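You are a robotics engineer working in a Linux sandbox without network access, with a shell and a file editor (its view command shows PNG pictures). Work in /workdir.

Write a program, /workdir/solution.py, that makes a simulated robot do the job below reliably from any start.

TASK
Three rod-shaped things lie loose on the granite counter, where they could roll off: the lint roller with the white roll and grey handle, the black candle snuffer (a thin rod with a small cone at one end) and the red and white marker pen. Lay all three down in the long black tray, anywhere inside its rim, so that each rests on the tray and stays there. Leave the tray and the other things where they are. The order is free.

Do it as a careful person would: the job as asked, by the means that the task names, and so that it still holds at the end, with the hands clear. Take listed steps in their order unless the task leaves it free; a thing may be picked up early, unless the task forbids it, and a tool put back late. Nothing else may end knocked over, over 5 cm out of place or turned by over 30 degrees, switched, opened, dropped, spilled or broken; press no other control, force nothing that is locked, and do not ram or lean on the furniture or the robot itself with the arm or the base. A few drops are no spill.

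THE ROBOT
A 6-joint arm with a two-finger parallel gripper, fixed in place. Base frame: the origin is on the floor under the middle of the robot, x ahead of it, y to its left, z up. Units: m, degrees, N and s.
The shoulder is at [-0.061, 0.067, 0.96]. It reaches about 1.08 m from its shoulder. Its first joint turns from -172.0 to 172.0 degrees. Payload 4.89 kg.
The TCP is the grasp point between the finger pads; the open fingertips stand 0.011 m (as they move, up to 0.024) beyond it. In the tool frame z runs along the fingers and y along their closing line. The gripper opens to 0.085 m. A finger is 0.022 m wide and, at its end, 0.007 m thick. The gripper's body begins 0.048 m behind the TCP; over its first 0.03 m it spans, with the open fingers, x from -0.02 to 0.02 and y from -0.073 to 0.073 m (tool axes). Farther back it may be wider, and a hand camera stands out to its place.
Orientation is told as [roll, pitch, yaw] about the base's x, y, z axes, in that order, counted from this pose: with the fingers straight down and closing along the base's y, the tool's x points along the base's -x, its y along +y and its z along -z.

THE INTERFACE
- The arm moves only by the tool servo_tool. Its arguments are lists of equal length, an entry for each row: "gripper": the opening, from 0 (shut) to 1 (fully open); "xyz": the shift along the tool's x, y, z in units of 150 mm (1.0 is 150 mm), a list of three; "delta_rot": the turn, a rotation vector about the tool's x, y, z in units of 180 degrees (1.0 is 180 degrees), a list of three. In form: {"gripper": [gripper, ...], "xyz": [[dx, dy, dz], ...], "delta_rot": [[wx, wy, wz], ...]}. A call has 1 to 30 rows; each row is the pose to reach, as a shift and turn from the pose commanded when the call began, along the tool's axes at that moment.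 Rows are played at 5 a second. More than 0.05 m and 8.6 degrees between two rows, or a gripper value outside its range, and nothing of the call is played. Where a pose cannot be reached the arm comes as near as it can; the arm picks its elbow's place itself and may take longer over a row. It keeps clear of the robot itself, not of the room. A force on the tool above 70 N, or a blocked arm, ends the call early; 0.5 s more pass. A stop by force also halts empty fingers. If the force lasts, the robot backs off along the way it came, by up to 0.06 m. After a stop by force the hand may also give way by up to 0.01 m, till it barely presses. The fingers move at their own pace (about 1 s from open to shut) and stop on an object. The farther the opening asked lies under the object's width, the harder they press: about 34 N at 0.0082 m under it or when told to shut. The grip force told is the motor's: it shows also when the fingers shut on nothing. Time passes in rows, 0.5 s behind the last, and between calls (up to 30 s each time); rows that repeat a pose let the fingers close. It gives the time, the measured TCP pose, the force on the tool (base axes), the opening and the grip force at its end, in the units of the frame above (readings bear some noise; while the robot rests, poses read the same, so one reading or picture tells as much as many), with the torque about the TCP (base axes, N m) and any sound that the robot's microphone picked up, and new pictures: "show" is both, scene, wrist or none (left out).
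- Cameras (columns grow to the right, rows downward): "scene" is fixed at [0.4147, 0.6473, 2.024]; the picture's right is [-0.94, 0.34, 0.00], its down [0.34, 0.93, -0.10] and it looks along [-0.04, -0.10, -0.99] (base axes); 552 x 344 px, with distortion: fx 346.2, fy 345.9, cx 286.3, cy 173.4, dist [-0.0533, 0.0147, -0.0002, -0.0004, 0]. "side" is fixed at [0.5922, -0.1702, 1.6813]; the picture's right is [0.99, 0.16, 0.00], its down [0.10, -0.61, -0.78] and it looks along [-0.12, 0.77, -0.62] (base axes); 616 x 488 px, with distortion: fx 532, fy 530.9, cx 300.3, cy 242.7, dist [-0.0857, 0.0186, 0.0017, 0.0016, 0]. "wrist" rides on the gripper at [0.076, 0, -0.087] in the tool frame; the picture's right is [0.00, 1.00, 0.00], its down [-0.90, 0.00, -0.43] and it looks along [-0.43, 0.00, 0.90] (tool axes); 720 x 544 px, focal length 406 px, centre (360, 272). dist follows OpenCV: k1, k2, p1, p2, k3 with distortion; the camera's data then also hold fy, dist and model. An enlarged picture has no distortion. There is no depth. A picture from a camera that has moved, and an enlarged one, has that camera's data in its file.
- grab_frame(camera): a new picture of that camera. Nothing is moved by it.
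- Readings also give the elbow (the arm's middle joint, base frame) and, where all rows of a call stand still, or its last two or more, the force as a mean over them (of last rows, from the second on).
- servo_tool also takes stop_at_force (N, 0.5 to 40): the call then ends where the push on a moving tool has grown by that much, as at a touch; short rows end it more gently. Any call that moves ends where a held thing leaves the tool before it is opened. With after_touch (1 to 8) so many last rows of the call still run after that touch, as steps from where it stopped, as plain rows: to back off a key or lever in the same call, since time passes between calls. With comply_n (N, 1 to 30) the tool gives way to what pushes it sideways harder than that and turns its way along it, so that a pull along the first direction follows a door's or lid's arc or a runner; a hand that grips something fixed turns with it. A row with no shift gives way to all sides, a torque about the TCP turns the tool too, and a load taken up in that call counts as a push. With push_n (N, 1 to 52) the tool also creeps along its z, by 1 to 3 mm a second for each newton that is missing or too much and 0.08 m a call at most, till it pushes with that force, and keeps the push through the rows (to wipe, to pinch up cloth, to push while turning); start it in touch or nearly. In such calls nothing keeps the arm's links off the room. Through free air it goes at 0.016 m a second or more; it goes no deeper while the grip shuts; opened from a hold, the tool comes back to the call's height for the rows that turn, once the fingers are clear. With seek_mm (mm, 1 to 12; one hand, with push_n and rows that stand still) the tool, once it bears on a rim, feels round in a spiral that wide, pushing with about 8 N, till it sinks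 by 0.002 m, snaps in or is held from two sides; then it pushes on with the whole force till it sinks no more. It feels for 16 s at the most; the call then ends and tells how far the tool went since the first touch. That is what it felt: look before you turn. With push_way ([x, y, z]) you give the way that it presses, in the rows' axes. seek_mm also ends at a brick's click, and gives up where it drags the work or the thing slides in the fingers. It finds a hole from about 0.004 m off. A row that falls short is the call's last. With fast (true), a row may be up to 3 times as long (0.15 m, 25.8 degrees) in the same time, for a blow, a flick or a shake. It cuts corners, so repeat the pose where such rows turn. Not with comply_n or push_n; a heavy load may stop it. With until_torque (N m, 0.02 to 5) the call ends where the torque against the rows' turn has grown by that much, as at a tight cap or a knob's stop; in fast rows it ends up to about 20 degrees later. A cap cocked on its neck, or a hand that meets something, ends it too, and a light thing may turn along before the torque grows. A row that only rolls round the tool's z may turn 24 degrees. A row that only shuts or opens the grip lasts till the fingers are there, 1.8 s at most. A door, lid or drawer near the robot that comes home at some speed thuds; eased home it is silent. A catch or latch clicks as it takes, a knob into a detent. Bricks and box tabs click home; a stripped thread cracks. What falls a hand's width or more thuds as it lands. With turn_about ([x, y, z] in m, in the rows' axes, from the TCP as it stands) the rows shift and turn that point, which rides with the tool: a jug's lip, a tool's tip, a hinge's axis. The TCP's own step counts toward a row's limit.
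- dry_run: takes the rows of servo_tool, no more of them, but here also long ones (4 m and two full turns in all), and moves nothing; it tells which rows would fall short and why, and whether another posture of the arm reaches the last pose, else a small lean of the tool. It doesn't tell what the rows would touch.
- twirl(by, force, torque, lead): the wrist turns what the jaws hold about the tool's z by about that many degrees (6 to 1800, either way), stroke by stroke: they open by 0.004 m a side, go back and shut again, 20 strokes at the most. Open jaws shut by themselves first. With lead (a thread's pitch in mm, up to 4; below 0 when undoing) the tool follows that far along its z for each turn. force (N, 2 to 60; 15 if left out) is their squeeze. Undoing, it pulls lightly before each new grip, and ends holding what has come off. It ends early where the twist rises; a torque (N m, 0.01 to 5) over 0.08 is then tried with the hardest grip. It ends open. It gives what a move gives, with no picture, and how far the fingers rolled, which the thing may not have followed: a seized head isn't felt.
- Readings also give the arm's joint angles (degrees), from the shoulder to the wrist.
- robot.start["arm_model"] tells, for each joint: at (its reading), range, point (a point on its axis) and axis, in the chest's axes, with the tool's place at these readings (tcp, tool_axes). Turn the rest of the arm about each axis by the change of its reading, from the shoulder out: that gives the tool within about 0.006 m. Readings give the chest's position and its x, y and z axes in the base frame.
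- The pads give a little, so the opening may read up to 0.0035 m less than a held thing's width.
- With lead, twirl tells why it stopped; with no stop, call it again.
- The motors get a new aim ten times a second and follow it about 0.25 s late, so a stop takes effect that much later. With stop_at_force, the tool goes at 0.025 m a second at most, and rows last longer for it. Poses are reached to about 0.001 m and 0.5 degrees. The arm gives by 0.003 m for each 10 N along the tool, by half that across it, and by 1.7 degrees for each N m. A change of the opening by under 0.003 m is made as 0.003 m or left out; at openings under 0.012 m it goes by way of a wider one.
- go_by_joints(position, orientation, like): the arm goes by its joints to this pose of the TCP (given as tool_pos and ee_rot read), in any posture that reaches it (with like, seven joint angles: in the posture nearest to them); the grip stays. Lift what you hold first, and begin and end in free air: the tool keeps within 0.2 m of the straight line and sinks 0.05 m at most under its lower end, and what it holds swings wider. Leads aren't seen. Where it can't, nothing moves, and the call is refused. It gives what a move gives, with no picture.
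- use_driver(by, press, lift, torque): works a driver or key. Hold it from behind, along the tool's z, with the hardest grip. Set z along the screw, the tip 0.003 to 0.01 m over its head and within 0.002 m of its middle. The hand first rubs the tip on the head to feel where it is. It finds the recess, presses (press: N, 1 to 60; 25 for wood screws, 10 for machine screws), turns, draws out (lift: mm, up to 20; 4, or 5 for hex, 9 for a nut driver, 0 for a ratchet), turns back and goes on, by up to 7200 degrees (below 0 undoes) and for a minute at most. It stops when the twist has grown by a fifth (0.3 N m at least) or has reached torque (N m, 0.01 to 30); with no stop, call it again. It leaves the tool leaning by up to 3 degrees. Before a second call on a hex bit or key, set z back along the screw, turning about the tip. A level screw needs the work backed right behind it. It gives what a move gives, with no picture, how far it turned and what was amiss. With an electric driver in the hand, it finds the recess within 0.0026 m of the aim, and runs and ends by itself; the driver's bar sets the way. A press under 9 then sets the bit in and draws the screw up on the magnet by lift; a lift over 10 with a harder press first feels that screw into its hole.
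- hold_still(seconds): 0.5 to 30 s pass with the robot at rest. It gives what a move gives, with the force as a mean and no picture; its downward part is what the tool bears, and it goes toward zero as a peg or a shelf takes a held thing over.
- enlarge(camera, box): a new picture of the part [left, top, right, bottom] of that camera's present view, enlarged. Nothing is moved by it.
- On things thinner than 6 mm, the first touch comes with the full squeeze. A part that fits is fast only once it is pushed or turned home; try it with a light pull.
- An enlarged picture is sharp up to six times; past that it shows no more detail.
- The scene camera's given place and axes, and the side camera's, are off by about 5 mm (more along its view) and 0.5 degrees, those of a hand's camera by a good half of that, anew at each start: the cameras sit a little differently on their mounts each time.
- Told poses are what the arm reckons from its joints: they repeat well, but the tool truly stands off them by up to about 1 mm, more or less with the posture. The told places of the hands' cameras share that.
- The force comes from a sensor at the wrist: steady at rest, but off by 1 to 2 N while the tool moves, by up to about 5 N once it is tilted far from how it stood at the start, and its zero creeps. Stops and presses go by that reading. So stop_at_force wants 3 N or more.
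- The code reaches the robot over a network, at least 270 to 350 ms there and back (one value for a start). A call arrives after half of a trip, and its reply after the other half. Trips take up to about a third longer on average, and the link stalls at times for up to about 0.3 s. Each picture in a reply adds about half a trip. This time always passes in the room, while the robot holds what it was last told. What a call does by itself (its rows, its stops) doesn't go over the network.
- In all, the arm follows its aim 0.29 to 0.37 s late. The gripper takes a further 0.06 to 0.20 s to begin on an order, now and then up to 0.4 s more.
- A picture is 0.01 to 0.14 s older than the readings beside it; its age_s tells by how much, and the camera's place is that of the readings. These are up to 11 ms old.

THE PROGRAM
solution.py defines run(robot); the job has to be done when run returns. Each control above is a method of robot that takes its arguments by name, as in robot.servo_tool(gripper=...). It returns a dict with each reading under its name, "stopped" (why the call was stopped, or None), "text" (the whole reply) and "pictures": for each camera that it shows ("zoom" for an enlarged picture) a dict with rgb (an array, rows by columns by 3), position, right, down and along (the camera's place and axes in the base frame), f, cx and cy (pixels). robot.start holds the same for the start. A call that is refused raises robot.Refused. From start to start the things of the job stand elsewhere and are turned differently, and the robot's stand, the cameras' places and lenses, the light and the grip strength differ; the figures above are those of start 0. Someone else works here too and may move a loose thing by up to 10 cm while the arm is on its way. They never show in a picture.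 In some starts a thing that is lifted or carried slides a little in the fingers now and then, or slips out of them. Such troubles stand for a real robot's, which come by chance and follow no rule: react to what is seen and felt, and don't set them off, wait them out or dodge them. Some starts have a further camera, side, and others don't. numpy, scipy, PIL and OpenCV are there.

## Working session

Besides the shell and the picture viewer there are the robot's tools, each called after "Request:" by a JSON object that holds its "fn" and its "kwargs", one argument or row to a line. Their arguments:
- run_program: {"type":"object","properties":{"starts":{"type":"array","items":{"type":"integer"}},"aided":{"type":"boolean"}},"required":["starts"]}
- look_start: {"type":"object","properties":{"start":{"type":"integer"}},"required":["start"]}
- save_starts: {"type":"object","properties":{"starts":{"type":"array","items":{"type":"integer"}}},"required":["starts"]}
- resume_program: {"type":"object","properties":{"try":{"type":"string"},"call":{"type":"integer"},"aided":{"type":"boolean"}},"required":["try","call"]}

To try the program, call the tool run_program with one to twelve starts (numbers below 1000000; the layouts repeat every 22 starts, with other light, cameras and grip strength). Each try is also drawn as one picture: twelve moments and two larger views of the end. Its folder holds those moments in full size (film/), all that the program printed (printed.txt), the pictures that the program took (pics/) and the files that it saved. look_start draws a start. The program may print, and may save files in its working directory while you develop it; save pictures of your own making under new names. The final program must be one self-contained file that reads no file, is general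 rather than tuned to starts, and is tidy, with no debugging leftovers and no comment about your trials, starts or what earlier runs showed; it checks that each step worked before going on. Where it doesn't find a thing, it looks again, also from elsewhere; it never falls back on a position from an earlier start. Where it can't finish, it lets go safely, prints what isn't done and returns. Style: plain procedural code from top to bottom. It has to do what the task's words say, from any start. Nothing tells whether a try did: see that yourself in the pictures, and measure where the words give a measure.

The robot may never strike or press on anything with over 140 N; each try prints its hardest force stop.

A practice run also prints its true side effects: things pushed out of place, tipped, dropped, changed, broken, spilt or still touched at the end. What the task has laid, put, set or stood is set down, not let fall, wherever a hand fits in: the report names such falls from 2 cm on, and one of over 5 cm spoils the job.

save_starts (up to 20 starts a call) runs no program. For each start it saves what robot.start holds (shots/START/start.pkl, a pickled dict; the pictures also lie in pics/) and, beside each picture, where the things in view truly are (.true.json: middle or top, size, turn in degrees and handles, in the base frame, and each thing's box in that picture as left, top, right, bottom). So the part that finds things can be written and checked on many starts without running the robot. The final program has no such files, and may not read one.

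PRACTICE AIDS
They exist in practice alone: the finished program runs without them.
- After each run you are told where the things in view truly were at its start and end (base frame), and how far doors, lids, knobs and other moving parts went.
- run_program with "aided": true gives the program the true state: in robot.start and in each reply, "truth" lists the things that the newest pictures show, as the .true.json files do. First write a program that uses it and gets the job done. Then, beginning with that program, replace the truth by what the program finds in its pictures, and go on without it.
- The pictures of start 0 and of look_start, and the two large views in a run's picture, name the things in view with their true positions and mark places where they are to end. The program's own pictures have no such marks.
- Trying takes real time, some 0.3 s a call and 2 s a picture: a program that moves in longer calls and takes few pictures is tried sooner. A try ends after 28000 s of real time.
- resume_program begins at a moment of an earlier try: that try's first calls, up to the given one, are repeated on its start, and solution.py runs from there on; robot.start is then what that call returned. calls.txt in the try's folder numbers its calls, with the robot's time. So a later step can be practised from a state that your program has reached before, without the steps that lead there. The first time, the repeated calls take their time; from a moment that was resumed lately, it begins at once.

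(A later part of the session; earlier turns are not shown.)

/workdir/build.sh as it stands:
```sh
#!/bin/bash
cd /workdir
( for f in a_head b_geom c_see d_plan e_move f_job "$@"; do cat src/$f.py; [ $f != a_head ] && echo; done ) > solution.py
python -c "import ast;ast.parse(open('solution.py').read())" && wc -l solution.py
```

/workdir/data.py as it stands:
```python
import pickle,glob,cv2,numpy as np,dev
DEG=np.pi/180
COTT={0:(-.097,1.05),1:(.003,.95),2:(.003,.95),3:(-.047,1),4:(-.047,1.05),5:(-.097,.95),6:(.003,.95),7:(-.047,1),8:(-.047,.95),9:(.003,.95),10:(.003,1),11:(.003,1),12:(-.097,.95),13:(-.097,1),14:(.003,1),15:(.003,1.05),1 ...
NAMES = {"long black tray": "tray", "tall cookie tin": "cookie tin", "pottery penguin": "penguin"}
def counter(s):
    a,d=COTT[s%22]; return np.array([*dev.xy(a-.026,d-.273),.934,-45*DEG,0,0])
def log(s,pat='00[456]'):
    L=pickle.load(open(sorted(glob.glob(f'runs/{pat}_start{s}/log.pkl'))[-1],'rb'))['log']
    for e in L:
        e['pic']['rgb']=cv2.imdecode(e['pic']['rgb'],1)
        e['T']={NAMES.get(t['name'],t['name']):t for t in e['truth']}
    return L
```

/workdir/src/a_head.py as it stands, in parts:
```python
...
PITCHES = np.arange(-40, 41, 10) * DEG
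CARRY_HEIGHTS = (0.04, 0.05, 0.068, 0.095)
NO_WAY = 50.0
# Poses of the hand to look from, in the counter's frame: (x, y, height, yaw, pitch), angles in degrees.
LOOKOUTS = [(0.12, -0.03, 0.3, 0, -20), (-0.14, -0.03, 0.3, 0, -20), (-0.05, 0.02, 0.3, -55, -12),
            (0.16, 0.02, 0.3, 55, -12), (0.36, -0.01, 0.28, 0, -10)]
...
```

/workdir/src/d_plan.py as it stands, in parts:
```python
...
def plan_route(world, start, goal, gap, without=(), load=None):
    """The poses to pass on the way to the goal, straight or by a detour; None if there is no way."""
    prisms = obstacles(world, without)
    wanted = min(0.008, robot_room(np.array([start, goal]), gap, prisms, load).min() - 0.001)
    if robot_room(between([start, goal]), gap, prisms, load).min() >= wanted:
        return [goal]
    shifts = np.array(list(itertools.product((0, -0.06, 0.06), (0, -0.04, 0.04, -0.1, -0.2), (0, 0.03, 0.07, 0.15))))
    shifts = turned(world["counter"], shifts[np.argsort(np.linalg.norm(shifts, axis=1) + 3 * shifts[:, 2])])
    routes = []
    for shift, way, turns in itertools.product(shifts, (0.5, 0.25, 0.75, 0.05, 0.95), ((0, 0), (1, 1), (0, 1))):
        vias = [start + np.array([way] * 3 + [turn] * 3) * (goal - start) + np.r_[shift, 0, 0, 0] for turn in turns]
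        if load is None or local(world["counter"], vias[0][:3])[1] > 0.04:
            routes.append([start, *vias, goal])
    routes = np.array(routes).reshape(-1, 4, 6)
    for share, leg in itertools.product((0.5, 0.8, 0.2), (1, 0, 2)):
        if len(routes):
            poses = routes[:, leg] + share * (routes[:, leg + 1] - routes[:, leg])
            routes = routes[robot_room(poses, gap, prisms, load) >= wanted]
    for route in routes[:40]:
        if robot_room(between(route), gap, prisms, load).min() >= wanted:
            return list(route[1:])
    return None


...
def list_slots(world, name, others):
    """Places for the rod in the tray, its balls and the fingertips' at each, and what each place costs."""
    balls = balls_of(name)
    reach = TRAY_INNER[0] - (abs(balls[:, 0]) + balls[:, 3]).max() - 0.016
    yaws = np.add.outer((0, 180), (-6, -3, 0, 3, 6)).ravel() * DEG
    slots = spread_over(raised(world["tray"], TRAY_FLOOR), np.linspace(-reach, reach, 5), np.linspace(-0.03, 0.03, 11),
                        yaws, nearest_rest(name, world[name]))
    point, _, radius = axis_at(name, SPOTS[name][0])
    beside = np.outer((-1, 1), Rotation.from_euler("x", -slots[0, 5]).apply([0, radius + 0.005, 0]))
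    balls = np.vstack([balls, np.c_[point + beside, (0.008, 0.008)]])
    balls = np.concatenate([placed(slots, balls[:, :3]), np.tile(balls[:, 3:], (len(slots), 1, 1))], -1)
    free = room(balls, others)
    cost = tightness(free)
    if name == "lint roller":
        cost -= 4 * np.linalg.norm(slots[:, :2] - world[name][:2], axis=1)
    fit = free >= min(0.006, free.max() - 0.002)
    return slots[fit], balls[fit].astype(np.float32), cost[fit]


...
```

```bash
cd /workdir && export OMP_NUM_THREADS=1 OPENBLAS_NUM_THREADS=1 && python - <<'E'
s=open('src/d_plan.py').read()
s=s.replace('''    shifts = np.array(list(itertools.product((0, -0.06, 0.06), (0, -0.04, 0.04, -0.1, -0.2), (0, 0.03, 0.07, 0.15))))
''','''    rises = (0, 0.03, 0.07, 0.15) if load is None else (0, 0.03)
    shifts = np.array(list(itertools.product((0, -0.06, 0.06), (0, -0.04, 0.04, -0.1, -0.2), rises)))
''')
s=s.replace('''    if name == "lint roller":
        cost -= 4 * np.linalg.norm(slots[:, :2] - world[name][:2], axis=1)
''','''    if name == "lint roller":  # best at the far end, where nothing has to be carried over it
        distance = np.linalg.norm(slots[:, :2] - world[name][:2], axis=1)
        cost += 10 * (distance.max() - distance)
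''')
s=s.replace("CARRY_HEIGHTS = (0.04, 0.05, 0.068, 0.095)","")
open('src/d_plan.py','w').write(s)
s=open('src/a_head.py').read()
a=s.index('LOOKOUTS = [')
s=s[:a]+'''LOOKOUTS = [(0.12, -0.03, 0.28, 0, -20), (-0.14, -0.03, 0.28, 0, -20), (0.02, -0.01, 0.27, -55, -10),
            (0.16, -0.01, 0.27, 55, -10), (0.35, -0.01, 0.26, 0, -10)]
FURTHER_LOOKOUTS = [(0.3, 0.02, 0.2, -35, 0), (0.1, 0.1, 0.2, 0, -25), (-0.1, 0.0, 0.28, 45, -20),
                    (-0.26, -0.06, 0.27, 10, -15)]
'''
s=s.replace("CARRY_HEIGHTS = (0.04, 0.05, 0.068, 0.095)","CARRY_HEIGHTS = (0.04, 0.05, 0.068, 0.095, 0.135)")
open('src/a_head.py','w').write(s)
E
(python t_plan.py 0 1 2 3 4 5 6 7 8 9 10 > /tmp/a.txt 2>&1 & python t_plan.py 11 12 13 14 15 16 17 18 19 20 21 > /tmp/b.txt 2>&1; wait; cat /tmp/a.txt /tmp/b.txt | grep -v marker | cut -c1-170)
```

```text
0 lookout room [0.065 0.037 0.02  0.028 0.031 0.018 0.044 0.031 0.018] [1, 1, 1, 1, 1, 1, 1, 1]
0 lint r c=5.3 s=0.030 roll=21 pitch=10 bite=0.0110 gap=0.069 yaw -45->-45 r0 slot [ 0.058 -0.006] 0 h=0.041 n=4 free=0.0100 t=0.7
0 candle c=3.1 s=0.015 roll=-7 pitch=-10 bite=0.0180 gap=0.023 yaw 137->-46 r-7 slot [-0.066 -0.03 ] 177 h=0.041 n=4 free=0.0092 t=0.2
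1 lookout room [0.101 0.089 0.066 0.06  0.054 0.048 0.089 0.077 0.073] [1, 1, 1, 1, 1, 1, 1, 1]
1 lint r c=4.9 s=0.030 roll=-14 pitch=10 bite=0.0144 gap=0.069 yaw 153->138 r0 slot [-0.058 -0.   ] -177 h=0.040 n=4 free=0.0093 t=0.7
1 candle c=3.2 s=0.015 roll=0 pitch=-10 bite=0.0180 gap=0.023 yaw 135->132 r0 slot [0.066 0.03 ] -3 h=0.080 n=4 free=0.0105 t=0.5
2 lookout room [0.101 0.089 0.066 0.06  0.054 0.048 0.089 0.077 0.073] [1, 1, 1, 1, 1, 1, 1, 1]
2 lint r c=4.4 s=0.030 roll=7 pitch=0 bite=0.0180 gap=0.069 yaw -45->-48 r0 slot [0.058 0.   ] -3 h=0.040 n=4 free=0.0093 t=0.7
2 candle c=3.7 s=0.015 roll=0 pitch=-10 bite=0.0180 gap=0.023 yaw 135->-42 r0 slot [-0.066  0.03 ] -177 h=0.071 n=4 free=0.0105 t=0.4
3 lookout room [0.084 0.064 0.043 0.045 0.044 0.034 0.068 0.055 0.046] [1, 1, 1, 1, 1, 1, 1, 1]
3 lint r c=6.5 s=0.030 roll=14 pitch=-20 bite=0.0131 gap=0.069 yaw 44->39 r0 slot [0.058 0.006] -3 h=0.040 n=2 free=0.0097 t=0.6
3 candle c=5.0 s=0.015 roll=0 pitch=-20 bite=0.0180 gap=0.023 yaw 129->48 r0 slot [-0.066  0.03 ] -174 h=0.071 n=4 free=0.0059 t=0.3
4 lookout room [0.065 0.046 0.024 0.026 0.025 0.014 0.046 0.035 0.029] [1, 1, 1, 1, 1, 1, 1, 1]
4 lint r c=5.0 s=0.030 roll=-21 pitch=10 bite=0.0110 gap=0.069 yaw 135->132 r0 slot [0.058 0.   ] -3 h=0.041 n=4 free=0.0093 t=0.7
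4 candle c=2.7 s=0.015 roll=0 pitch=-10 bite=0.0180 gap=0.023 yaw 139->-42 r0 slot [-0.066  0.03 ] -177 h=0.041 n=4 free=0.0105 t=0.3
5 lookout room [0.102 0.072 0.057 0.066 0.068 0.059 0.088 0.068 0.05 ] [1, 1, 1, 1, 1, 1, 1, 1]
5 lint r c=4.7 s=0.030 roll=0 pitch=-10 bite=0.0180 gap=0.069 yaw 68->132 r0 slot [0.058 0.   ] -3 h=0.040 n=4 free=0.0093 t=0.7
5 candle c=3.7 s=0.015 roll=0 pitch=-10 bite=0.0180 gap=0.023 yaw 135->-42 r0 slot [-0.066  0.03 ] -177 h=0.071 n=4 free=0.0105 t=0.4
6 lookout room [0.101 0.089 0.066 0.06  0.054 0.048 0.089 0.077 0.073] [1, 1, 1, 1, 1, 1, 1, 1]
6 lint r c=3.9 s=0.030 roll=0 pitch=-10 bite=0.0180 gap=0.069 yaw 31->132 r0 slot [0.058 0.   ] -3 h=0.040 n=4 free=0.0093 t=0.7
6 candle c=1.6 s=0.015 roll=0 pitch=0 bite=0.0180 gap=0.023 yaw 143->138 r0 slot [-0.066  0.03 ] -177 h=0.041 n=4 free=0.0105 t=0.2
7 lookout room [0.084 0.064 0.043 0.045 0.044 0.034 0.068 0.055 0.046] [1, 1, 1, 1, 1, 1, 1, 1]
7 lint r c=5.0 s=0.030 roll=-7 pitch=-10 bite=0.0180 gap=0.069 yaw 127->132 r0 slot [-0.058 -0.   ] 177 h=0.040 n=2 free=0.0086 t=0.6
7 candle c=3.2 s=0.015 roll=0 pitch=-10 bite=0.0180 gap=0.023 yaw 135->138 r0 slot [ 0.066 -0.03 ] 3 h=0.080 n=4 free=0.0105 t=0.5
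8 lookout room [0.102 0.081 0.062 0.064 0.062 0.054 0.089 0.073 0.062] [1, 1, 1, 1, 1, 1, 1, 1]
8 lint r c=4.9 s=0.030 roll=-7 pitch=10 bite=0.0180 gap=0.069 yaw 174->138 r0 slot [-0.058 -0.   ] -177 h=0.040 n=4 free=0.0093 t=0.7
8 candle c=3.2 s=0.015 roll=0 pitch=-10 bite=0.0180 gap=0.023 yaw 135->132 r0 slot [0.066 0.03 ] -3 h=0.080 n=4 free=0.0105 t=0.5
9 lookout room [0.101 0.089 0.066 0.06  0.054 0.048 0.089 0.077 0.073] [1, 1, 1, 1, 1, 1, 1, 1]
9 lint r c=4.8 s=0.030 roll=0 pitch=-10 bite=0.0180 gap=0.069 yaw 46->-48 r0 slot [0.058 0.   ] -3 h=0.040 n=4 free=0.0093 t=0.7
9 candle c=3.7 s=0.015 roll=0 pitch=-10 bite=0.0180 gap=0.023 yaw 135->-42 r0 slot [-0.066  0.03 ] -177 h=0.071 n=4 free=0.0105 t=0.4
10 lookout room [0.083 0.071 0.047 0.042 0.036 0.028 0.067 0.058 0.056] [1, 1, 1, 1, 1, 1, 1, 1]
10 lint r c=4.9 s=0.030 roll=-7 pitch=10 bite=0.0180 gap=0.069 yaw 177->132 r0 slot [-0.058 -0.   ] 177 h=0.040 n=2 free=0.0093 t=0.6
10 candle c=3.2 s=0.015 roll=0 pitch=-10 bite=0.0180 gap=0.023 yaw 135->138 r0 slot [ 0.066 -0.03 ] 3 h=0.080 n=4 free=0.0105 t=0.5
11 lookout room [0.083 0.071 0.047 0.042 0.036 0.028 0.067 0.058 0.056] [1, 1, 1, 1, 1, 1, 1, 1]
11 lint r c=8.9 s=0.050 roll=-14 pitch=-10 bite=0.0144 gap=0.069 yaw 48->-39 r14 slot [-0.058  0.012] -174 h=0.040 n=4 free=0.0105 t=0.5
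11 candle c=5.9 s=0.015 roll=7 pitch=-10 bite=0.0180 gap=0.023 yaw 51->-44 r7 slot [ 0.033 -0.03 ] -177 h=0.070 n=4 free=0.0046 t=0.3
12 lookout room [0.102 0.072 0.057 0.066 0.068 0.059 0.088 0.068 0.05 ] [1, 1, 1, 1, 1, 1, 1, 1]
12 lint r c=4.2 s=0.030 roll=7 pitch=0 bite=0.0180 gap=0.069 yaw -45->-48 r0 slot [0.058 0.   ] -3 h=0.040 n=4 free=0.0093 t=0.7
12 candle c=2.5 s=0.015 roll=0 pitch=0 bite=0.0180 gap=0.023 yaw -37->138 r0 slot [-0.066  0.03 ] -177 h=0.041 n=4 free=0.0105 t=0.2
13 lookout room [0.084 0.055 0.039 0.047 0.05  0.039 0.066 0.05  0.034] [1, 1, 1, 1, 1, 1, 1, 1]
13 lint r c=4.5 s=0.030 roll=14 pitch=0 bite=0.0161 gap=0.069 yaw -31->-48 r0 slot [0.058 0.   ] -3 h=0.040 n=4 free=0.0093 t=0.7
13 candle c=2.5 s=0.015 roll=0 pitch=0 bite=0.0180 gap=0.023 yaw 131->-42 r0 slot [-0.066  0.03 ] -177 h=0.041 n=4 free=0.0105 t=0.2
14 lookout room [0.083 0.071 0.047 0.042 0.036 0.028 0.067 0.058 0.056] [1, 1, 1, 1, 1, 1, 1, 1]
14 lint r c=4.5 s=0.030 roll=14 pitch=10 bite=0.0144 gap=0.069 yaw -50->-48 r0 slot [0.058 0.   ] -3 h=0.040 n=4 free=0.0093 t=0.8
14 candle c=2.5 s=0.015 roll=0 pitch=0 bite=0.0180 gap=0.023 yaw -27->138 r0 slot [-0.066  0.03 ] -177 h=0.041 n=4 free=0.0105 t=0.2
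15 lookout room [0.064 0.053 0.027 0.023 0.017 0.008 0.045 0.039 0.039] [1, 1, 1, 1, 1, 1, 1, 1]
15 lint r c=5.6 s=0.030 roll=-21 pitch=10 bite=0.0110 gap=0.069 yaw 134->135 r0 slot [ 0.058 -0.006] 0 h=0.041 n=4 free=0.0093 t=0.7
15 candle c=3.1 s=0.015 roll=-7 pitch=0 bite=0.0180 gap=0.023 yaw 137->-46 r-7 slot [-0.066 -0.03 ] 177 h=0.041 n=4 free=0.0092 t=0.2
16 lookout room [0.065 0.046 0.024 0.026 0.025 0.014 0.046 0.035 0.029] [1, 1, 1, 1, 1, 1, 1, 1]
16 lint r c=7.3 s=-0.020 roll=-21 pitch=0 bite=0.0162 gap=0.043 yaw 135->135 r0 slot [ 0.058 -0.006] 0 h=0.070 n=4 free=0.0093 t=0.8
16 candle c=3.0 s=0.015 roll=7 pitch=0 bite=0.0180 gap=0.023 yaw -32->134 r7 slot [-0.066 -0.03 ] 177 h=0.041 n=2 free=0.0092 t=0.2
17 lookout room [0.102 0.081 0.062 0.064 0.062 0.054 0.089 0.073 0.062] [1, 1, 1, 1, 1, 1, 1, 1]
17 lint r c=5.1 s=0.030 roll=14 pitch=-10 bite=0.0144 gap=0.069 yaw -25->-42 r0 slot [-0.058 -0.   ] -177 h=0.040 n=4 free=0.0086 t=0.8
17 candle c=3.2 s=0.035 roll=7 pitch=0 bite=0.0180 gap=0.023 yaw 133->130 r7 slot [0.066 0.03 ] -3 h=0.080 n=4 free=0.0105 t=0.5
18 lookout room [0.102 0.072 0.057 0.066 0.068 0.059 0.088 0.068 0.05 ] [1, 1, 1, 1, 1, 1, 1, 1]
18 lint r c=4.7 s=0.030 roll=0 pitch=0 bite=0.0180 gap=0.069 yaw 43->-48 r0 slot [0.058 0.   ] -3 h=0.040 n=4 free=0.0093 t=0.7
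18 candle c=3.7 s=0.015 roll=0 pitch=-10 bite=0.0180 gap=0.023 yaw 135->-42 r0 slot [-0.066  0.03 ] -177 h=0.071 n=4 free=0.0105 t=0.4
19 lookout room [0.065 0.046 0.024 0.026 0.025 0.014 0.046 0.035 0.029] [1, 1, 1, 1, 1, 1, 1, 1]
19 lint r c=5.2 s=0.030 roll=-21 pitch=0 bite=0.0127 gap=0.069 yaw 135->135 r0 slot [ 0.058 -0.006] 0 h=0.040 n=4 free=0.0093 t=0.7
19 candle c=3.1 s=0.015 roll=-7 pitch=0 bite=0.0180 gap=0.023 yaw 137->-46 r-7 slot [-0.066 -0.03 ] 177 h=0.041 n=4 free=0.0092 t=0.2
20 lookout room [0.084 0.064 0.043 0.045 0.044 0.034 0.068 0.055 0.046] [1, 1, 1, 1, 1, 1, 1, 1]
20 lint r c=4.8 s=0.030 roll=7 pitch=10 bite=0.0180 gap=0.069 yaw -45->-42 r0 slot [0.058 0.   ] 3 h=0.040 n=4 free=0.0086 t=0.7
20 candle c=2.7 s=0.015 roll=0 pitch=-10 bite=0.0180 gap=0.023 yaw 135->-48 r0 slot [-0.066 -0.03 ] 177 h=0.041 n=4 free=0.0105 t=0.2
21 lookout room [0.084 0.064 0.043 0.045 0.044 0.034 0.068 0.055 0.046] [1, 1, 1, 1, 1, 1, 1, 1]
21 lint r c=4.8 s=0.030 roll=7 pitch=10 bite=0.0180 gap=0.069 yaw -45->-42 r0 slot [0.058 0.   ] 3 h=0.040 n=4 free=0.0086 t=0.7
21 candle c=2.7 s=0.015 roll=0 pitch=-10 bite=0.0180 gap=0.023 yaw 135->-48 r0 slot [-0.066 -0.03 ] 177 h=0.041 n=4 free=0.0105 t=0.2
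```

```bash
cd /workdir && ./build.sh x_log y_truth
```

```text
1010 solution.py
```

Request:
{"fn": "run_program", "kwargs": {
  "starts": [22,23,24,25,26,27,28,29,30,31,32,33],
  "aided": true
}}

```text
start 22: the program ran to its end; ended at 182 s after 77 calls; force stops 0; side effects: none; picture: runs/007_start22/film.png
truly, at the start (base frame, m): candle snuffer middle [0.349, 0.839, 0.956], turned -45.0 degrees; black tray top [0.7, 0.502, 0.938], turned -45.0 degrees; lint roller middle [0.492, 0.851, 0.96], turned -45.0 degrees; marker pen middle [0.472, 0.718, 0.943], turned -171.0 degrees; left stocking holder middle [0.803, -0.031, 0.893], turned -45.0 degrees; stocking loop middle [0.779, -0.057, 0.844], turned -46.0 degrees; large pine cone middle [0.94, 0.042, 1.011], turned -45.0 degrees
truly, at the end (base frame, m): candle snuffer middle [0.635, 0.527, 0.96], turned 133.0 degrees; black tray top [0.7, 0.502, 0.938], turned -45.0 degrees; lint roller middle [0.736, 0.456, 0.964], turned -45.0 degrees; marker pen middle [0.639, 0.59, 0.947], turned 141.0 degrees; long black tray middle [0.7, 0.502, 0.945], turned -45.0 degrees; pottery penguin middle [0.756, 0.584, 0.994], turned -75.0 degrees
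 0.3] z 1.0491 cpu 0.0
  [83.4] unchanged {'wanted': 'lint roller'} -> True | gap 0.0688 F [1.4, 0.1, 1.1] z 0.9683 cpu 0.0
  [86.4] unchanged {'wanted': 'lint roller'} -> True | gap 0.0515 F [1.2, 0.2, 0.8] z 0.9686 cpu 0.0
 [86.4] take {} -> True | gap 0.0515 F [1.2, 0.2, 0.8] z 0.9686 cpu 0.2
  [98.0] unchanged {'held': 'lint roller'} -> True | gap 0.0511 F [0.4, 0.5, -0.6] z 1.0074 cpu 0.0
      stopped: stopped in row 5: the force on the tool changed by as much as was asked; the commanded pose now lies on the row's line, as far along as the tool got [0.1, 0.0, 1.2] short by [ 0.0004  0.0001 -0.02  ]
  [103.4] set_down {} -> True | gap 0.0511 F [0.1, 0.0, 1.2] z 0.9804 cpu 0.0
  [109.5] unchanged {} -> True | gap 0.0853 F [0.5, -0.2, -0.1] z 1.0392 cpu 0.0
 [109.5] lay {} -> True | gap 0.0853 F [0.5, -0.2, -0.1] z 1.0392 cpu 0.1
 [109.5] next_plan {} -> {'name': 'candle snuffer', 'cost': np.float64(3.1407415233176277), 'grip': array([ 0.015 ,  3.1416, -0.1222, -0.1745,  0.006 ]), 'gap': np.float64(0.0226), 'pose': array([ 0.3599,  0.8272,  0.9712,  2.3838, -0.1222, -0.1745]), 'goal': array([ 0.6218,  0.54  ,  0.9752, -0.8101, -0.1222, -0.1745])} | gap 0.0853 F [0.5, -0.2, -0.1] z 1.0392 cpu 0.3
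  [118.6] unchanged {'wanted': 'candle snuffer'} -> True | gap 0.0853 F [0.8, -0.1, 0.0] z 1.0581 cpu 0.0
  [126.4] unchanged {'wanted': 'candle snuffer'} -> True | gap 0.023 F [0.4, -0.1, 0.9] z 0.9715 cpu 0.0
  [128.9] unchanged {'wanted': 'candle snuffer'} -> True | gap 0.0047 F [0.5, -0.3, 1.0] z 0.9715 cpu 0.0
 [128.9] take {} -> True | gap 0.0047 F [0.5, -0.3, 1.0] z 0.9715 cpu 0.1
  [144.7] unchanged {'held': 'candle snuffer'} -> True | gap 0.0043 F [-0.6, 0.6, -0.8] z 1.0115 cpu 0.0
      stopped: stopped in row 17: the force on the tool changed by as much as was asked; the commanded pose now lies on the row's line, as far along as the tool got [-0.2, 0.1, 0.6] short by [-0.0004 -0.0004 -0.007 ]
  [152.3] set_down {} -> True | gap 0.0043 F [-0.2, 0.1, 0.6] z 0.9702 cpu 0.0
  [159.2] unchanged {} -> True | gap 0.085 F [-0.5, -0.1, -0.6] z 1.0582 cpu 0.0
 [159.2] lay {} -> True | gap 0.085 F [-0.5, -0.1, -0.6] z 1.0582 cpu 0.1
 [159.2] next_plan {} -> None | gap 0.085 F [-0.5, -0.1, -0.6] z 1.0582 cpu 0.0
 [181.0] survey {} -> None | gap 0.085 F [0.0, 0.3, 0.1] z 1.1936 cpu 0.2
 [181.0] next_plan {} -> None | gap 0.085 F [0.0, 0.3, 0.1] z 1.1936 cpu 0.0
The marker pen lies in the tray.
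The lint roller lies in the tray.
The candle snuffer lies in the tray.

start 23: the program ran to its end; ended at 158 s after 73 calls; force stops 0; side effects: none; picture: runs/007_start23/film.png
truly, at the start (base frame, m): candle snuffer middle [0.371, 0.675, 0.956], turned -45.0 degrees; black tray top [0.722, 0.339, 0.938], turned -45.0 degrees; lint roller middle [0.548, 0.726, 0.96], turned 153.0 degrees; marker pen middle [0.508, 0.553, 0.943], turned 3.0 degrees; long black tray middle [0.722, 0.339, 0.945], turned -45.0 degrees; cookie tin lid middle [0.361, 0.77, 1.155], turned -45.0 degrees; pottery penguin middle [0.778, 0.421, 0.994], turned -75.0 degrees; tall cookie tin middle [0.361, 0.77, 1.048], turned -45.0 degrees; ceramic cottage middle [0.674, 0.67, 1.354], turned -45.0 degrees
truly, at the end (base frame, m): candle snuffer middle [0.789, 0.314, 0.96], turned -48.0 degrees; black tray top [0.722, 0.339, 0.938], turned -45.0 degrees; lint roller middle [0.681, 0.381, 0.964], turned 138.0 degrees; marker pen middle [0.782, 0.251, 0.947], turned -39.0 degrees; long black tray middle [0.722, 0.339, 0.945], turned -45.0 degrees; pottery penguin middle [0.778, 0.421, 0.994], turned -75.0 degrees
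z 1.0509 cpu 0.0
  [74.3] unchanged {'wanted': 'lint roller'} -> True | gap 0.0689 F [0.0, -0.9, -0.2] z 0.9648 cpu 0.0
  [76.8] unchanged {'wanted': 'lint roller'} -> True | gap 0.0515 F [0.0, -0.7, -0.1] z 0.9649 cpu 0.0
 [76.8] take {} -> True | gap 0.0515 F [0.0, -0.7, -0.1] z 0.9649 cpu 0.1
  [85.5] unchanged {'held': 'lint roller'} -> True | gap 0.0515 F [0.1, 0.1, -0.2] z 1.0055 cpu 0.0
      stopped: stopped in row 11: the force on the tool changed by as much as was asked; the commanded pose now lies on the row's line, as far along as the tool got [0.1, 0.0, 0.9] short by [-0.      0.0007 -0.0124]
  [91.8] set_down {} -> True | gap 0.0515 F [0.1, 0.0, 0.9] z 0.9694 cpu 0.0
  [97.5] unchanged {} -> True | gap 0.0851 F [0.1, -0.1, 0.7] z 1.0587 cpu 0.0
 [97.5] lay {} -> True | gap 0.0851 F [0.1, -0.1, 0.7] z 1.0587 cpu 0.1
 [97.5] next_plan {} -> {'name': 'candle snuffer', 'cost': np.float64(3.1866474760116836), 'grip': array([ 0.015 ,  3.1416,  0.    , -0.1745,  0.006 ]), 'gap': np.float64(0.0226), 'pose': array([ 0.3823,  0.6637,  0.9713,  2.3562,  0.    , -0.1745]), 'goal': array([ 0.8007,  0.3015,  0.9753,  2.3038,  0.    , -0.1745])} | gap 0.0851 F [0.1, -0.1, 0.7] z 1.0587 cpu 0.5
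  [101.8] unchanged {'wanted': 'candle snuffer'} -> True | gap 0.0851 F [0.1, -0.1, -0.3] z 1.0591 cpu 0.0
  [109.3] unchanged {'wanted': 'candle snuffer'} -> True | gap 0.0227 F [-0.3, 0.0, 0.4] z 0.971 cpu 0.0
  [111.5] unchanged {'wanted': 'candle snuffer'} -> True | gap 0.0048 F [-0.2, -0.1, 0.3] z 0.9709 cpu 0.0
 [111.5] take {} -> True | gap 0.0048 F [-0.2, -0.1, 0.3] z 0.9709 cpu 0.1
  [123.3] unchanged {'held': 'candle snuffer'} -> True | gap 0.0048 F [-0.7, 0.3, -0.6] z 1.0211 cpu 0.0
      stopped: stopped in row 13: the force on the tool changed by as much as was asked; the commanded pose now lies on the row's line, as far along as the tool got [-0.2, -0.2, 0.5] short by [ 0.0004  0.0001 -0.0115]
  [130.6] set_down {} -> True | gap 0.0048 F [-0.2, -0.2, 0.5] z 0.9748 cpu 0.0
  [137.3] unchanged {} -> True | gap 0.0848 F [-0.2, 0.2, -0.4] z 1.063 cpu 0.0
 [137.3] lay {} -> True | gap 0.0848 F [-0.2, 0.2, -0.4] z 1.063 cpu 0.1
 [137.3] next_plan {} -> None | gap 0.0848 F [-0.2, 0.2, -0.4] z 1.063 cpu 0.0
 [157.8] survey {} -> None | gap 0.0848 F [-0.3, 0.0, 0.0] z 1.1931 cpu 0.2
 [157.8] next_plan {} -> None | gap 0.0848 F [-0.3, 0.0, 0.0] z 1.1931 cpu 0.0
The marker pen lies in the tray.
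The lint roller lies in the tray.
The candle snuffer lies in the tray.

start 24: the program ran to its end; ended at 172 s after 72 calls; force stops 0; side effects: none; picture: runs/007_start24/film.png
truly, at the start (base frame, m): candle snuffer middle [0.381, 0.666, 0.956], turned -45.0 degrees; black tray top [0.732, 0.329, 0.938], turned -45.0 degrees; lint roller middle [0.524, 0.678, 0.96], turned -45.0 degrees; marker pen middle [0.566, 0.523, 0.943], turned 45.0 degrees; cookie tin lid middle [0.371, 0.76, 1.155], turned -45.0 degrees
truly, at the end (base frame, m): candle snuffer middle [0.706, 0.397, 0.96], turned 138.0 degrees; black tray top [0.732, 0.329, 0.938], turned -45.0 degrees; lint roller middle [0.771, 0.286, 0.964], turned -48.0 degrees; marker pen middle [0.645, 0.391, 0.947], turned 129.0 degrees; long black tray middle [0.732, 0.329, 0.945], turned -45.0 degrees; pottery penguin middle [0.788, 0.411, 0.994], turned -75.0 degrees
z 1.0498 cpu 0.0
  [75.6] unchanged {'wanted': 'lint roller'} -> True | gap 0.0691 F [0.1, -0.3, 0.3] z 0.9612 cpu 0.0
  [78.3] unchanged {'wanted': 'lint roller'} -> True | gap 0.0515 F [0.0, -0.2, 0.6] z 0.9616 cpu 0.0
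 [78.3] take {} -> True | gap 0.0515 F [0.0, -0.2, 0.6] z 0.9616 cpu 0.1
  [88.2] unchanged {'held': 'lint roller'} -> True | gap 0.0515 F [0.0, 0.6, -1.1] z 1.0009 cpu 0.0
      stopped: stopped in row 11: the force on the tool changed by as much as was asked; the commanded pose now lies on the row's line, as far along as the tool got [0.3, 0.3, 0.1] short by [-0.001  -0.0005 -0.0125]
  [94.9] set_down {} -> True | gap 0.0515 F [0.3, 0.3, 0.1] z 0.966 cpu 0.0
  [101.2] unchanged {} -> True | gap 0.0853 F [0.0, 0.3, -0.1] z 1.0563 cpu 0.0
 [101.2] lay {} -> True | gap 0.0853 F [0.0, 0.3, -0.1] z 1.0563 cpu 0.1
 [101.2] next_plan {} -> {'name': 'candle snuffer', 'cost': np.float64(3.7233871434106964), 'grip': array([ 0.015 ,  3.1416,  0.    , -0.1745,  0.006 ]), 'gap': np.float64(0.0226), 'pose': array([ 0.3923,  0.6547,  0.9713,  2.3562,  0.    , -0.1745]), 'goal': array([ 0.6945,  0.4077,  0.9753, -0.733 ,  0.    , -0.1745])} | gap 0.0853 F [0.0, 0.3, -0.1] z 1.0563 cpu 0.3
  [109.0] unchanged {'wanted': 'candle snuffer'} -> True | gap 0.0853 F [0.1, 0.4, -0.5] z 1.0598 cpu 0.0
  [117.0] unchanged {'wanted': 'candle snuffer'} -> True | gap 0.022 F [0.0, 0.6, -0.7] z 0.9714 cpu 0.0
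  [119.7] unchanged {'wanted': 'candle snuffer'} -> True | gap 0.0047 F [-0.2, 1.0, -0.9] z 0.9714 cpu 0.0
 [119.7] take {} -> True | gap 0.0047 F [-0.2, 1.0, -0.9] z 0.9714 cpu 0.1
  [135.2] unchanged {'held': 'candle snuffer'} -> True | gap 0.0043 F [0.1, -0.3, -0.1] z 1.0122 cpu 0.0
      stopped: stopped in row 14: the force on the tool changed by as much as was asked; the commanded pose now lies on the row's line, as far along as the tool got [0.8, -0.3, 1.3] short by [ 0.0008  0.0001 -0.0105]
  [142.3] set_down {} -> True | gap 0.0043 F [0.8, -0.3, 1.3] z 0.9738 cpu 0.0
  [149.1] unchanged {} -> True | gap 0.0853 F [0.2, -0.3, 0.7] z 1.0622 cpu 0.0
 [149.1] lay {} -> True | gap 0.0853 F [0.2, -0.3, 0.7] z 1.0622 cpu 0.1
 [149.1] next_plan {} -> None | gap 0.0853 F [0.2, -0.3, 0.7] z 1.0622 cpu 0.0
 [170.8] survey {} -> None | gap 0.0853 F [-0.1, -0.3, -0.5] z 1.1945 cpu 0.2
 [170.8] next_plan {} -> None | gap 0.0853 F [-0.1, -0.3, -0.5] z 1.1945 cpu 0.0
The marker pen lies in the tray.
The lint roller lies in the tray.
The candle snuffer lies in the tray.

start 25: the program ran to its end; ended at 337 s after 161 calls; force stops 0; side effects: none; picture: runs/007_start25/film.png
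truly, at the start (base frame, m): candle snuffer middle [0.382, 0.695, 0.956], turned 129.0 degrees; black tray top [0.643, 0.605, 0.938], turned -138.0 degrees; lint roller middle [0.541, 0.835, 0.96], turned -136.0 degrees; marker pen middle [0.554, 0.684, 0.943], turned -113.0 degrees
truly, at the end (base frame, m): candle snuffer middle [0.713, 0.628, 0.96], turned 48.0 degrees; black tray top [0.643, 0.605, 0.938], turned -137.0 degrees; lint roller middle [0.602, 0.563, 0.964], turned -140.0 degrees; marker pen middle [0.669, 0.655, 0.948], turned -144.0 degrees; cookie tin lid middle [0.335, 0.867, 1.155], turned -45.0 degrees; tall cookie tin middle [0.335, 0.867, 1.048], turned -45.0 degrees; tower speaker middle [0.168, 1.023, 1.467], turned -45.0 degrees
7 cpu 0.0
  [243.5] unchanged {'wanted': 'lint roller'} -> True | gap 0.0693 F [0.8, -0.3, 1.0] z 0.9651 cpu 0.0
  [246.4] unchanged {'wanted': 'lint roller'} -> True | gap 0.0514 F [0.5, -0.2, 1.0] z 0.9653 cpu 0.0
 [246.4] take {} -> True | gap 0.0514 F [0.5, -0.2, 1.0] z 0.9653 cpu 0.1
  [252.0] unchanged {'held': 'lint roller'} -> True | gap 0.0514 F [-0.8, 1.1, -2.0] z 1.0056 cpu 0.0
      stopped: stopped in row 12: the force on the tool changed by as much as was asked; the commanded pose now lies on the row's line, as far along as the tool got [-0.9, 0.5, 0.3] short by [-0.      0.0003 -0.0125]
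  [258.5] set_down {} -> True | gap 0.0514 F [-0.9, 0.5, 0.3] z 0.9694 cpu 0.0
  [264.5] unchanged {} -> True | gap 0.0851 F [-0.3, 0.8, -1.2] z 1.0558 cpu 0.0
 [264.5] lay {} -> True | gap 0.0851 F [-0.3, 0.8, -1.2] z 1.0558 cpu 0.1
 [264.5] next_plan {} -> {'name': 'candle snuffer', 'cost': np.float64(5.0197733254805765), 'grip': array([ 0.015 ,  0.    ,  0.    , -0.3491,  0.006 ]), 'gap': np.float64(0.0226), 'pose': array([ 0.3738,  0.7051,  0.971 ,  2.2515,  0.    , -0.3491]), 'goal': array([ 0.7203,  0.638 ,  0.975 ,  0.8552,  0.    , -0.3491])} | gap 0.0851 F [-0.3, 0.8, -1.2] z 1.0558 cpu 0.3
  [269.6] unchanged {'wanted': 'candle snuffer'} -> True | gap 0.0851 F [1.7, -1.1, 1.0] z 1.0542 cpu 0.0
  [277.4] unchanged {'wanted': 'candle snuffer'} -> True | gap 0.0224 F [2.0, -0.5, 1.7] z 0.9713 cpu 0.0
  [279.8] unchanged {'wanted': 'candle snuffer'} -> True | gap 0.0046 F [1.7, -0.7, 1.5] z 0.9714 cpu 0.0
 [279.8] take {} -> True | gap 0.0046 F [1.7, -0.7, 1.5] z 0.9714 cpu 0.1
  [289.1] unchanged {'held': 'candle snuffer'} -> True | gap 0.0046 F [0.1, -0.1, -0.7] z 1.0105 cpu 0.0
      stopped: stopped in row 12: the force on the tool changed by as much as was asked; the commanded pose now lies on the row's line, as far along as the tool got [0.7, 0.0, -0.3] short by [ 0.      0.0004 -0.0123]
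  [295.6] set_down {} -> True | gap 0.0046 F [0.7, 0.0, -0.3] z 0.9753 cpu 0.0
  [302.2] unchanged {} -> True | gap 0.0851 F [0.3, 0.1, -1.1] z 1.0596 cpu 0.0
 [302.2] lay {} -> True | gap 0.0851 F [0.3, 0.1, -1.1] z 1.0596 cpu 0.1
 [302.2] next_plan {} -> None | gap 0.0851 F [0.3, 0.1, -1.1] z 1.0596 cpu 0.0
 [336.1] survey {} -> None | gap 0.0851 F [0.4, -0.2, 0.1] z 1.2042 cpu 0.3
 [336.1] next_plan {} -> None | gap 0.0851 F [0.4, -0.2, 0.1] z 1.2042 cpu 0.0
The marker pen lies in the tray.
The lint roller lies in the tray.
The candle snuffer lies in the tray.

start 26: the program ran to its end; ended at 168 s after 74 calls; force stops 0; side effects: none; picture: runs/007_start26/film.png
truly, at the start (base frame, m): candle snuffer middle [0.378, 0.767, 0.956], turned -41.0 degrees; black tray top [0.754, 0.448, 0.938], turned -45.0 degrees; lint roller middle [0.546, 0.798, 0.96], turned -45.0 degrees; marker pen middle [0.516, 0.625, 0.943], turned 125.0 degrees
truly, at the end (base frame, m): candle snuffer middle [0.729, 0.516, 0.96], turned 137.0 degrees; black tray top [0.754, 0.448, 0.938], turned -45.0 degrees; lint roller middle [0.795, 0.405, 0.964], turned -48.0 degrees; marker pen middle [0.667, 0.51, 0.947], turned 129.0 degrees; long black tray middle [0.754, 0.448, 0.945], turned -45.0 degrees; pottery penguin middle [0.809, 0.531, 0.994], turned -75.0 degrees
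.7] z 1.0509 cpu 0.0
  [78.2] unchanged {'wanted': 'lint roller'} -> True | gap 0.0691 F [1.0, 0.7, -0.6] z 0.9672 cpu 0.0
  [81.1] unchanged {'wanted': 'lint roller'} -> True | gap 0.0515 F [1.0, 0.2, -0.8] z 0.9676 cpu 0.0
 [81.1] take {} -> True | gap 0.0515 F [1.0, 0.2, -0.8] z 0.9676 cpu 0.2
  [90.7] unchanged {'held': 'lint roller'} -> True | gap 0.0515 F [0.0, 0.5, -1.3] z 1.0086 cpu 0.0
      stopped: stopped in row 12: the force on the tool changed by as much as was asked; the commanded pose now lies on the row's line, as far along as the tool got [0.3, 0.4, 0.7] short by [-0.0001  0.0002 -0.0123]
  [97.2] set_down {} -> True | gap 0.0515 F [0.3, 0.4, 0.7] z 0.9727 cpu 0.0
  [103.6] unchanged {} -> True | gap 0.0853 F [0.0, -0.1, -0.4] z 1.061 cpu 0.0
 [103.6] lay {} -> True | gap 0.0853 F [0.0, -0.1, -0.4] z 1.061 cpu 0.1
 [103.6] next_plan {} -> {'name': 'candle snuffer', 'cost': np.float64(2.675779115512962), 'grip': array([ 0.015 ,  3.1416,  0.    , -0.1745,  0.006 ]), 'gap': np.float64(0.0226), 'pose': array([ 0.3901,  0.7565,  0.9713,  2.426 ,  0.    , -0.1745]), 'goal': array([ 0.7165,  0.5267,  0.9753, -0.733 ,  0.    , -0.1745])} | gap 0.0853 F [0.0, -0.1, -0.4] z 1.061 cpu 0.3
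  [108.6] unchanged {'wanted': 'candle snuffer'} -> True | gap 0.0853 F [0.1, -0.6, 0.4] z 1.0609 cpu 0.0
  [116.7] unchanged {'wanted': 'candle snuffer'} -> True | gap 0.0229 F [-0.1, -0.5, 0.6] z 0.9714 cpu 0.0
  [119.1] unchanged {'wanted': 'candle snuffer'} -> True | gap 0.0047 F [0.0, -0.6, 0.9] z 0.9715 cpu 0.0
 [119.1] take {} -> True | gap 0.0047 F [0.0, -0.6, 0.9] z 0.9715 cpu 0.1
  [134.7] unchanged {'held': 'candle snuffer'} -> True | gap 0.0043 F [0.0, 0.6, -0.5] z 1.0113 cpu 0.0
      stopped: stopped in row 8: the force on the tool changed by as much as was asked; the commanded pose now lies on the row's line, as far along as the tool got [0.0, 0.3, -0.4] short by [ 0.0003  0.0002 -0.0156]
  [140.3] set_down {} -> True | gap 0.0043 F [0.0, 0.3, -0.4] z 0.9789 cpu 0.0
  [147.0] unchanged {} -> True | gap 0.0853 F [0.3, 0.4, -0.3] z 1.0682 cpu 0.0
 [147.0] lay {} -> True | gap 0.0853 F [0.3, 0.4, -0.3] z 1.0682 cpu 0.1
 [147.0] next_plan {} -> None | gap 0.0853 F [0.3, 0.4, -0.3] z 1.0682 cpu 0.0
 [167.8] survey {} -> None | gap 0.0853 F [-0.1, 0.0, -0.3] z 1.1947 cpu 0.2
 [167.8] next_plan {} -> None | gap 0.0853 F [-0.1, 0.0, -0.3] z 1.1947 cpu 0.0
The marker pen lies in the tray.
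The lint roller lies in the tray.
The candle snuffer lies in the tray.

start 27: the program ran to its end; ended at 181 s after 81 calls; force stops 0; side effects: none; picture: runs/007_start27/film.png
truly, at the start (base frame, m): candle snuffer middle [0.282, 0.765, 0.956], turned -45.0 degrees; black tray top [0.633, 0.428, 0.938], turned -45.0 degrees; lint roller middle [0.472, 0.776, 0.96], turned -112.0 degrees; marker pen middle [0.501, 0.646, 0.943], turned 58.0 degrees; long black tray middle [0.633, 0.428, 0.945], turned -45.0 degrees
truly, at the end (base frame, m): candle snuffer middle [0.608, 0.497, 0.96], turned 138.0 degrees; black tray top [0.633, 0.428, 0.938], turned -45.0 degrees; lint roller middle [0.674, 0.387, 0.964], turned -48.0 degrees; marker pen middle [0.547, 0.491, 0.947], turned 129.0 degrees; cookie tin lid middle [0.272, 0.859, 1.155], turned -45.0 degrees; tall cookie tin middle [0.272, 0.859, 1.048], turned -45.0 degrees; tower speaker middle [0.098, 1.023, 1.467], turned -45.0 degrees
0.6, 0.3, 0.2] z 1.0501 cpu 0.0
  [72.1] unchanged {'wanted': 'lint roller'} -> True | gap 0.0691 F [-0.7, 0.5, 0.5] z 0.9621 cpu 0.0
  [74.8] unchanged {'wanted': 'lint roller'} -> True | gap 0.0512 F [-0.5, 0.4, 0.7] z 0.9623 cpu 0.0
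 [74.8] take {} -> True | gap 0.0512 F [-0.5, 0.4, 0.7] z 0.9623 cpu 0.1
  [86.1] unchanged {'held': 'lint roller'} -> True | gap 0.0512 F [0.1, 1.2, -1.5] z 1.0022 cpu 0.0
      stopped: stopped in row 12: the force on the tool changed by as much as was asked; the commanded pose now lies on the row's line, as far along as the tool got [0.4, 0.1, 0.5] short by [-0.0002  0.     -0.013 ]
  [92.8] set_down {} -> True | gap 0.0512 F [0.4, 0.1, 0.5] z 0.9665 cpu 0.0
  [99.0] unchanged {} -> True | gap 0.0851 F [0.3, 0.6, -0.4] z 1.0547 cpu 0.0
 [99.0] lay {} -> True | gap 0.0851 F [0.3, 0.6, -0.4] z 1.0547 cpu 0.1
 [99.0] next_plan {} -> {'name': 'candle snuffer', 'cost': np.float64(3.723395967788991), 'grip': array([ 0.015 ,  3.1416,  0.    , -0.1745,  0.006 ]), 'gap': np.float64(0.0226), 'pose': array([ 0.2933,  0.7537,  0.9713,  2.3562,  0.    , -0.1745]), 'goal': array([ 0.5955,  0.5067,  0.9753, -0.733 ,  0.    , -0.1745])} | gap 0.0851 F [0.3, 0.6, -0.4] z 1.0547 cpu 0.4
  [104.2] unchanged {'wanted': 'candle snuffer'} -> True | gap 0.0851 F [0.6, 0.3, 0.0] z 1.0613 cpu 0.0
  [112.2] unchanged {'wanted': 'candle snuffer'} -> True | gap 0.0224 F [1.0, 0.3, 0.3] z 0.9711 cpu 0.0
  [114.8] unchanged {'wanted': 'candle snuffer'} -> True | gap 0.0048 F [1.3, 0.3, 0.7] z 0.9711 cpu 0.0
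 [114.8] take {} -> True | gap 0.0048 F [1.3, 0.3, 0.7] z 0.9711 cpu 0.1
  [130.1] unchanged {'held': 'candle snuffer'} -> True | gap 0.0048 F [-0.3, 1.1, 0.1] z 1.0112 cpu 0.0
      stopped: stopped in row 13: the force on the tool changed by as much as was asked; the commanded pose now lies on the row's line, as far along as the tool got [-0.1, 0.4, 0.4] short by [-0.0004  0.     -0.0119]
  [136.9] set_down {} -> True | gap 0.0048 F [-0.1, 0.4, 0.4] z 0.9752 cpu 0.0
  [143.7] unchanged {} -> True | gap 0.0851 F [-0.5, 0.1, 0.3] z 1.0639 cpu 0.0
 [143.7] lay {} -> True | gap 0.0851 F [-0.5, 0.1, 0.3] z 1.0639 cpu 0.1
 [143.7] next_plan {} -> None | gap 0.0851 F [-0.5, 0.1, 0.3] z 1.0639 cpu 0.0
 [180.1] survey {} -> None | gap 0.0851 F [0.6, 2.1, 0.3] z 1.2034 cpu 0.3
 [180.1] next_plan {} -> None | gap 0.0851 F [0.6, 2.1, 0.3] z 1.2034 cpu 0.0
The marker pen lies in the tray.
The lint roller lies in the tray.
The candle snuffer lies in the tray.

start 28: the program ran to its end; ended at 172 s after 79 calls; force stops 0; side effects: none; picture: runs/007_start28/film.png
truly, at the start (base frame, m): candle snuffer middle [0.414, 0.598, 0.956], turned 143.0 degrees; black tray top [0.729, 0.332, 0.938], turned -45.0 degrees; lint roller middle [0.581, 0.67, 0.96], turned -149.0 degrees; marker pen middle [0.563, 0.526, 0.943], turned 45.0 degrees; cookie tin lid middle [0.368, 0.763, 1.155], turned -45.0 degrees
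truly, at the end (base frame, m): candle snuffer middle [0.703, 0.401, 0.96], turned 138.0 degrees; black tray top [0.729, 0.332, 0.938], turned -45.0 degrees; lint roller middle [0.771, 0.291, 0.964], turned -48.0 degrees; marker pen middle [0.643, 0.395, 0.947], turned 129.0 degrees; cookie tin lid middle [0.368, 0.763, 1.155], turned -45.0 degrees; tall cookie tin middle [0.368, 0.763, 1.048], turned -45.0 degrees; tower speaker middle [0.168, 0.952, 1.467], turned -45.0 degrees
 0.0853 F [-0.1, -0.2, 0.1] z 1.05 cpu 0.0
  [72.1] unchanged {'wanted': 'lint roller'} -> True | gap 0.0691 F [-0.7, 0.0, 0.4] z 0.961 cpu 0.0
  [74.6] unchanged {'wanted': 'lint roller'} -> True | gap 0.0511 F [-0.7, 0.0, 0.6] z 0.9613 cpu 0.0
 [74.6] take {} -> True | gap 0.0511 F [-0.7, 0.0, 0.6] z 0.9613 cpu 0.1
  [84.9] unchanged {'held': 'lint roller'} -> True | gap 0.0511 F [-0.5, 0.1, -1.2] z 1.0009 cpu 0.0
      stopped: stopped in row 8: the force on the tool changed by as much as was asked; the commanded pose now lies on the row's line, as far along as the tool got [-0.3, 0.0, 0.7] short by [-0.0004 -0.0001 -0.0171]
  [90.7] set_down {} -> True | gap 0.0511 F [-0.3, 0.0, 0.7] z 0.9706 cpu 0.0
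  [97.6] unchanged {} -> True | gap 0.0853 F [-0.5, -0.3, -0.2] z 1.0593 cpu 0.0
 [97.6] lay {} -> True | gap 0.0853 F [-0.5, -0.3, -0.2] z 1.0593 cpu 0.1
 [97.6] next_plan {} -> {'name': 'candle snuffer', 'cost': np.float64(1.6367077288595406), 'grip': array([0.015, 0.   , 0.   , 0.   , 0.006]), 'gap': np.float64(0.0226), 'pose': array([0.402 , 0.607 , 0.9714, 2.4958, 0.    , 0.    ]), 'goal': array([0.6923, 0.41  , 0.9754, 2.4086, 0.    , 0.    ])} | gap 0.0853 F [-0.5, -0.3, -0.2] z 1.0593 cpu 0.2
  [102.8] unchanged {'wanted': 'candle snuffer'} -> True | gap 0.0853 F [0.0, -0.4, 0.2] z 1.0605 cpu 0.0
  [110.6] unchanged {'wanted': 'candle snuffer'} -> True | gap 0.023 F [-0.2, 0.2, 0.8] z 0.9712 cpu 0.0
  [113.1] unchanged {'wanted': 'candle snuffer'} -> True | gap 0.0047 F [0.0, 0.3, 1.1] z 0.9713 cpu 0.0
 [113.1] take {} -> True | gap 0.0047 F [0.0, 0.3, 1.1] z 0.9713 cpu 0.1
  [121.9] unchanged {'held': 'candle snuffer'} -> True | gap 0.0047 F [-0.4, 0.2, -0.6] z 1.0118 cpu 0.0
      stopped: stopped in row 14: the force on the tool changed by as much as was asked; the commanded pose now lies on the row's line, as far along as the tool got [-0.3, -0.4, 1.1] short by [-0.     -0.0004 -0.0119]
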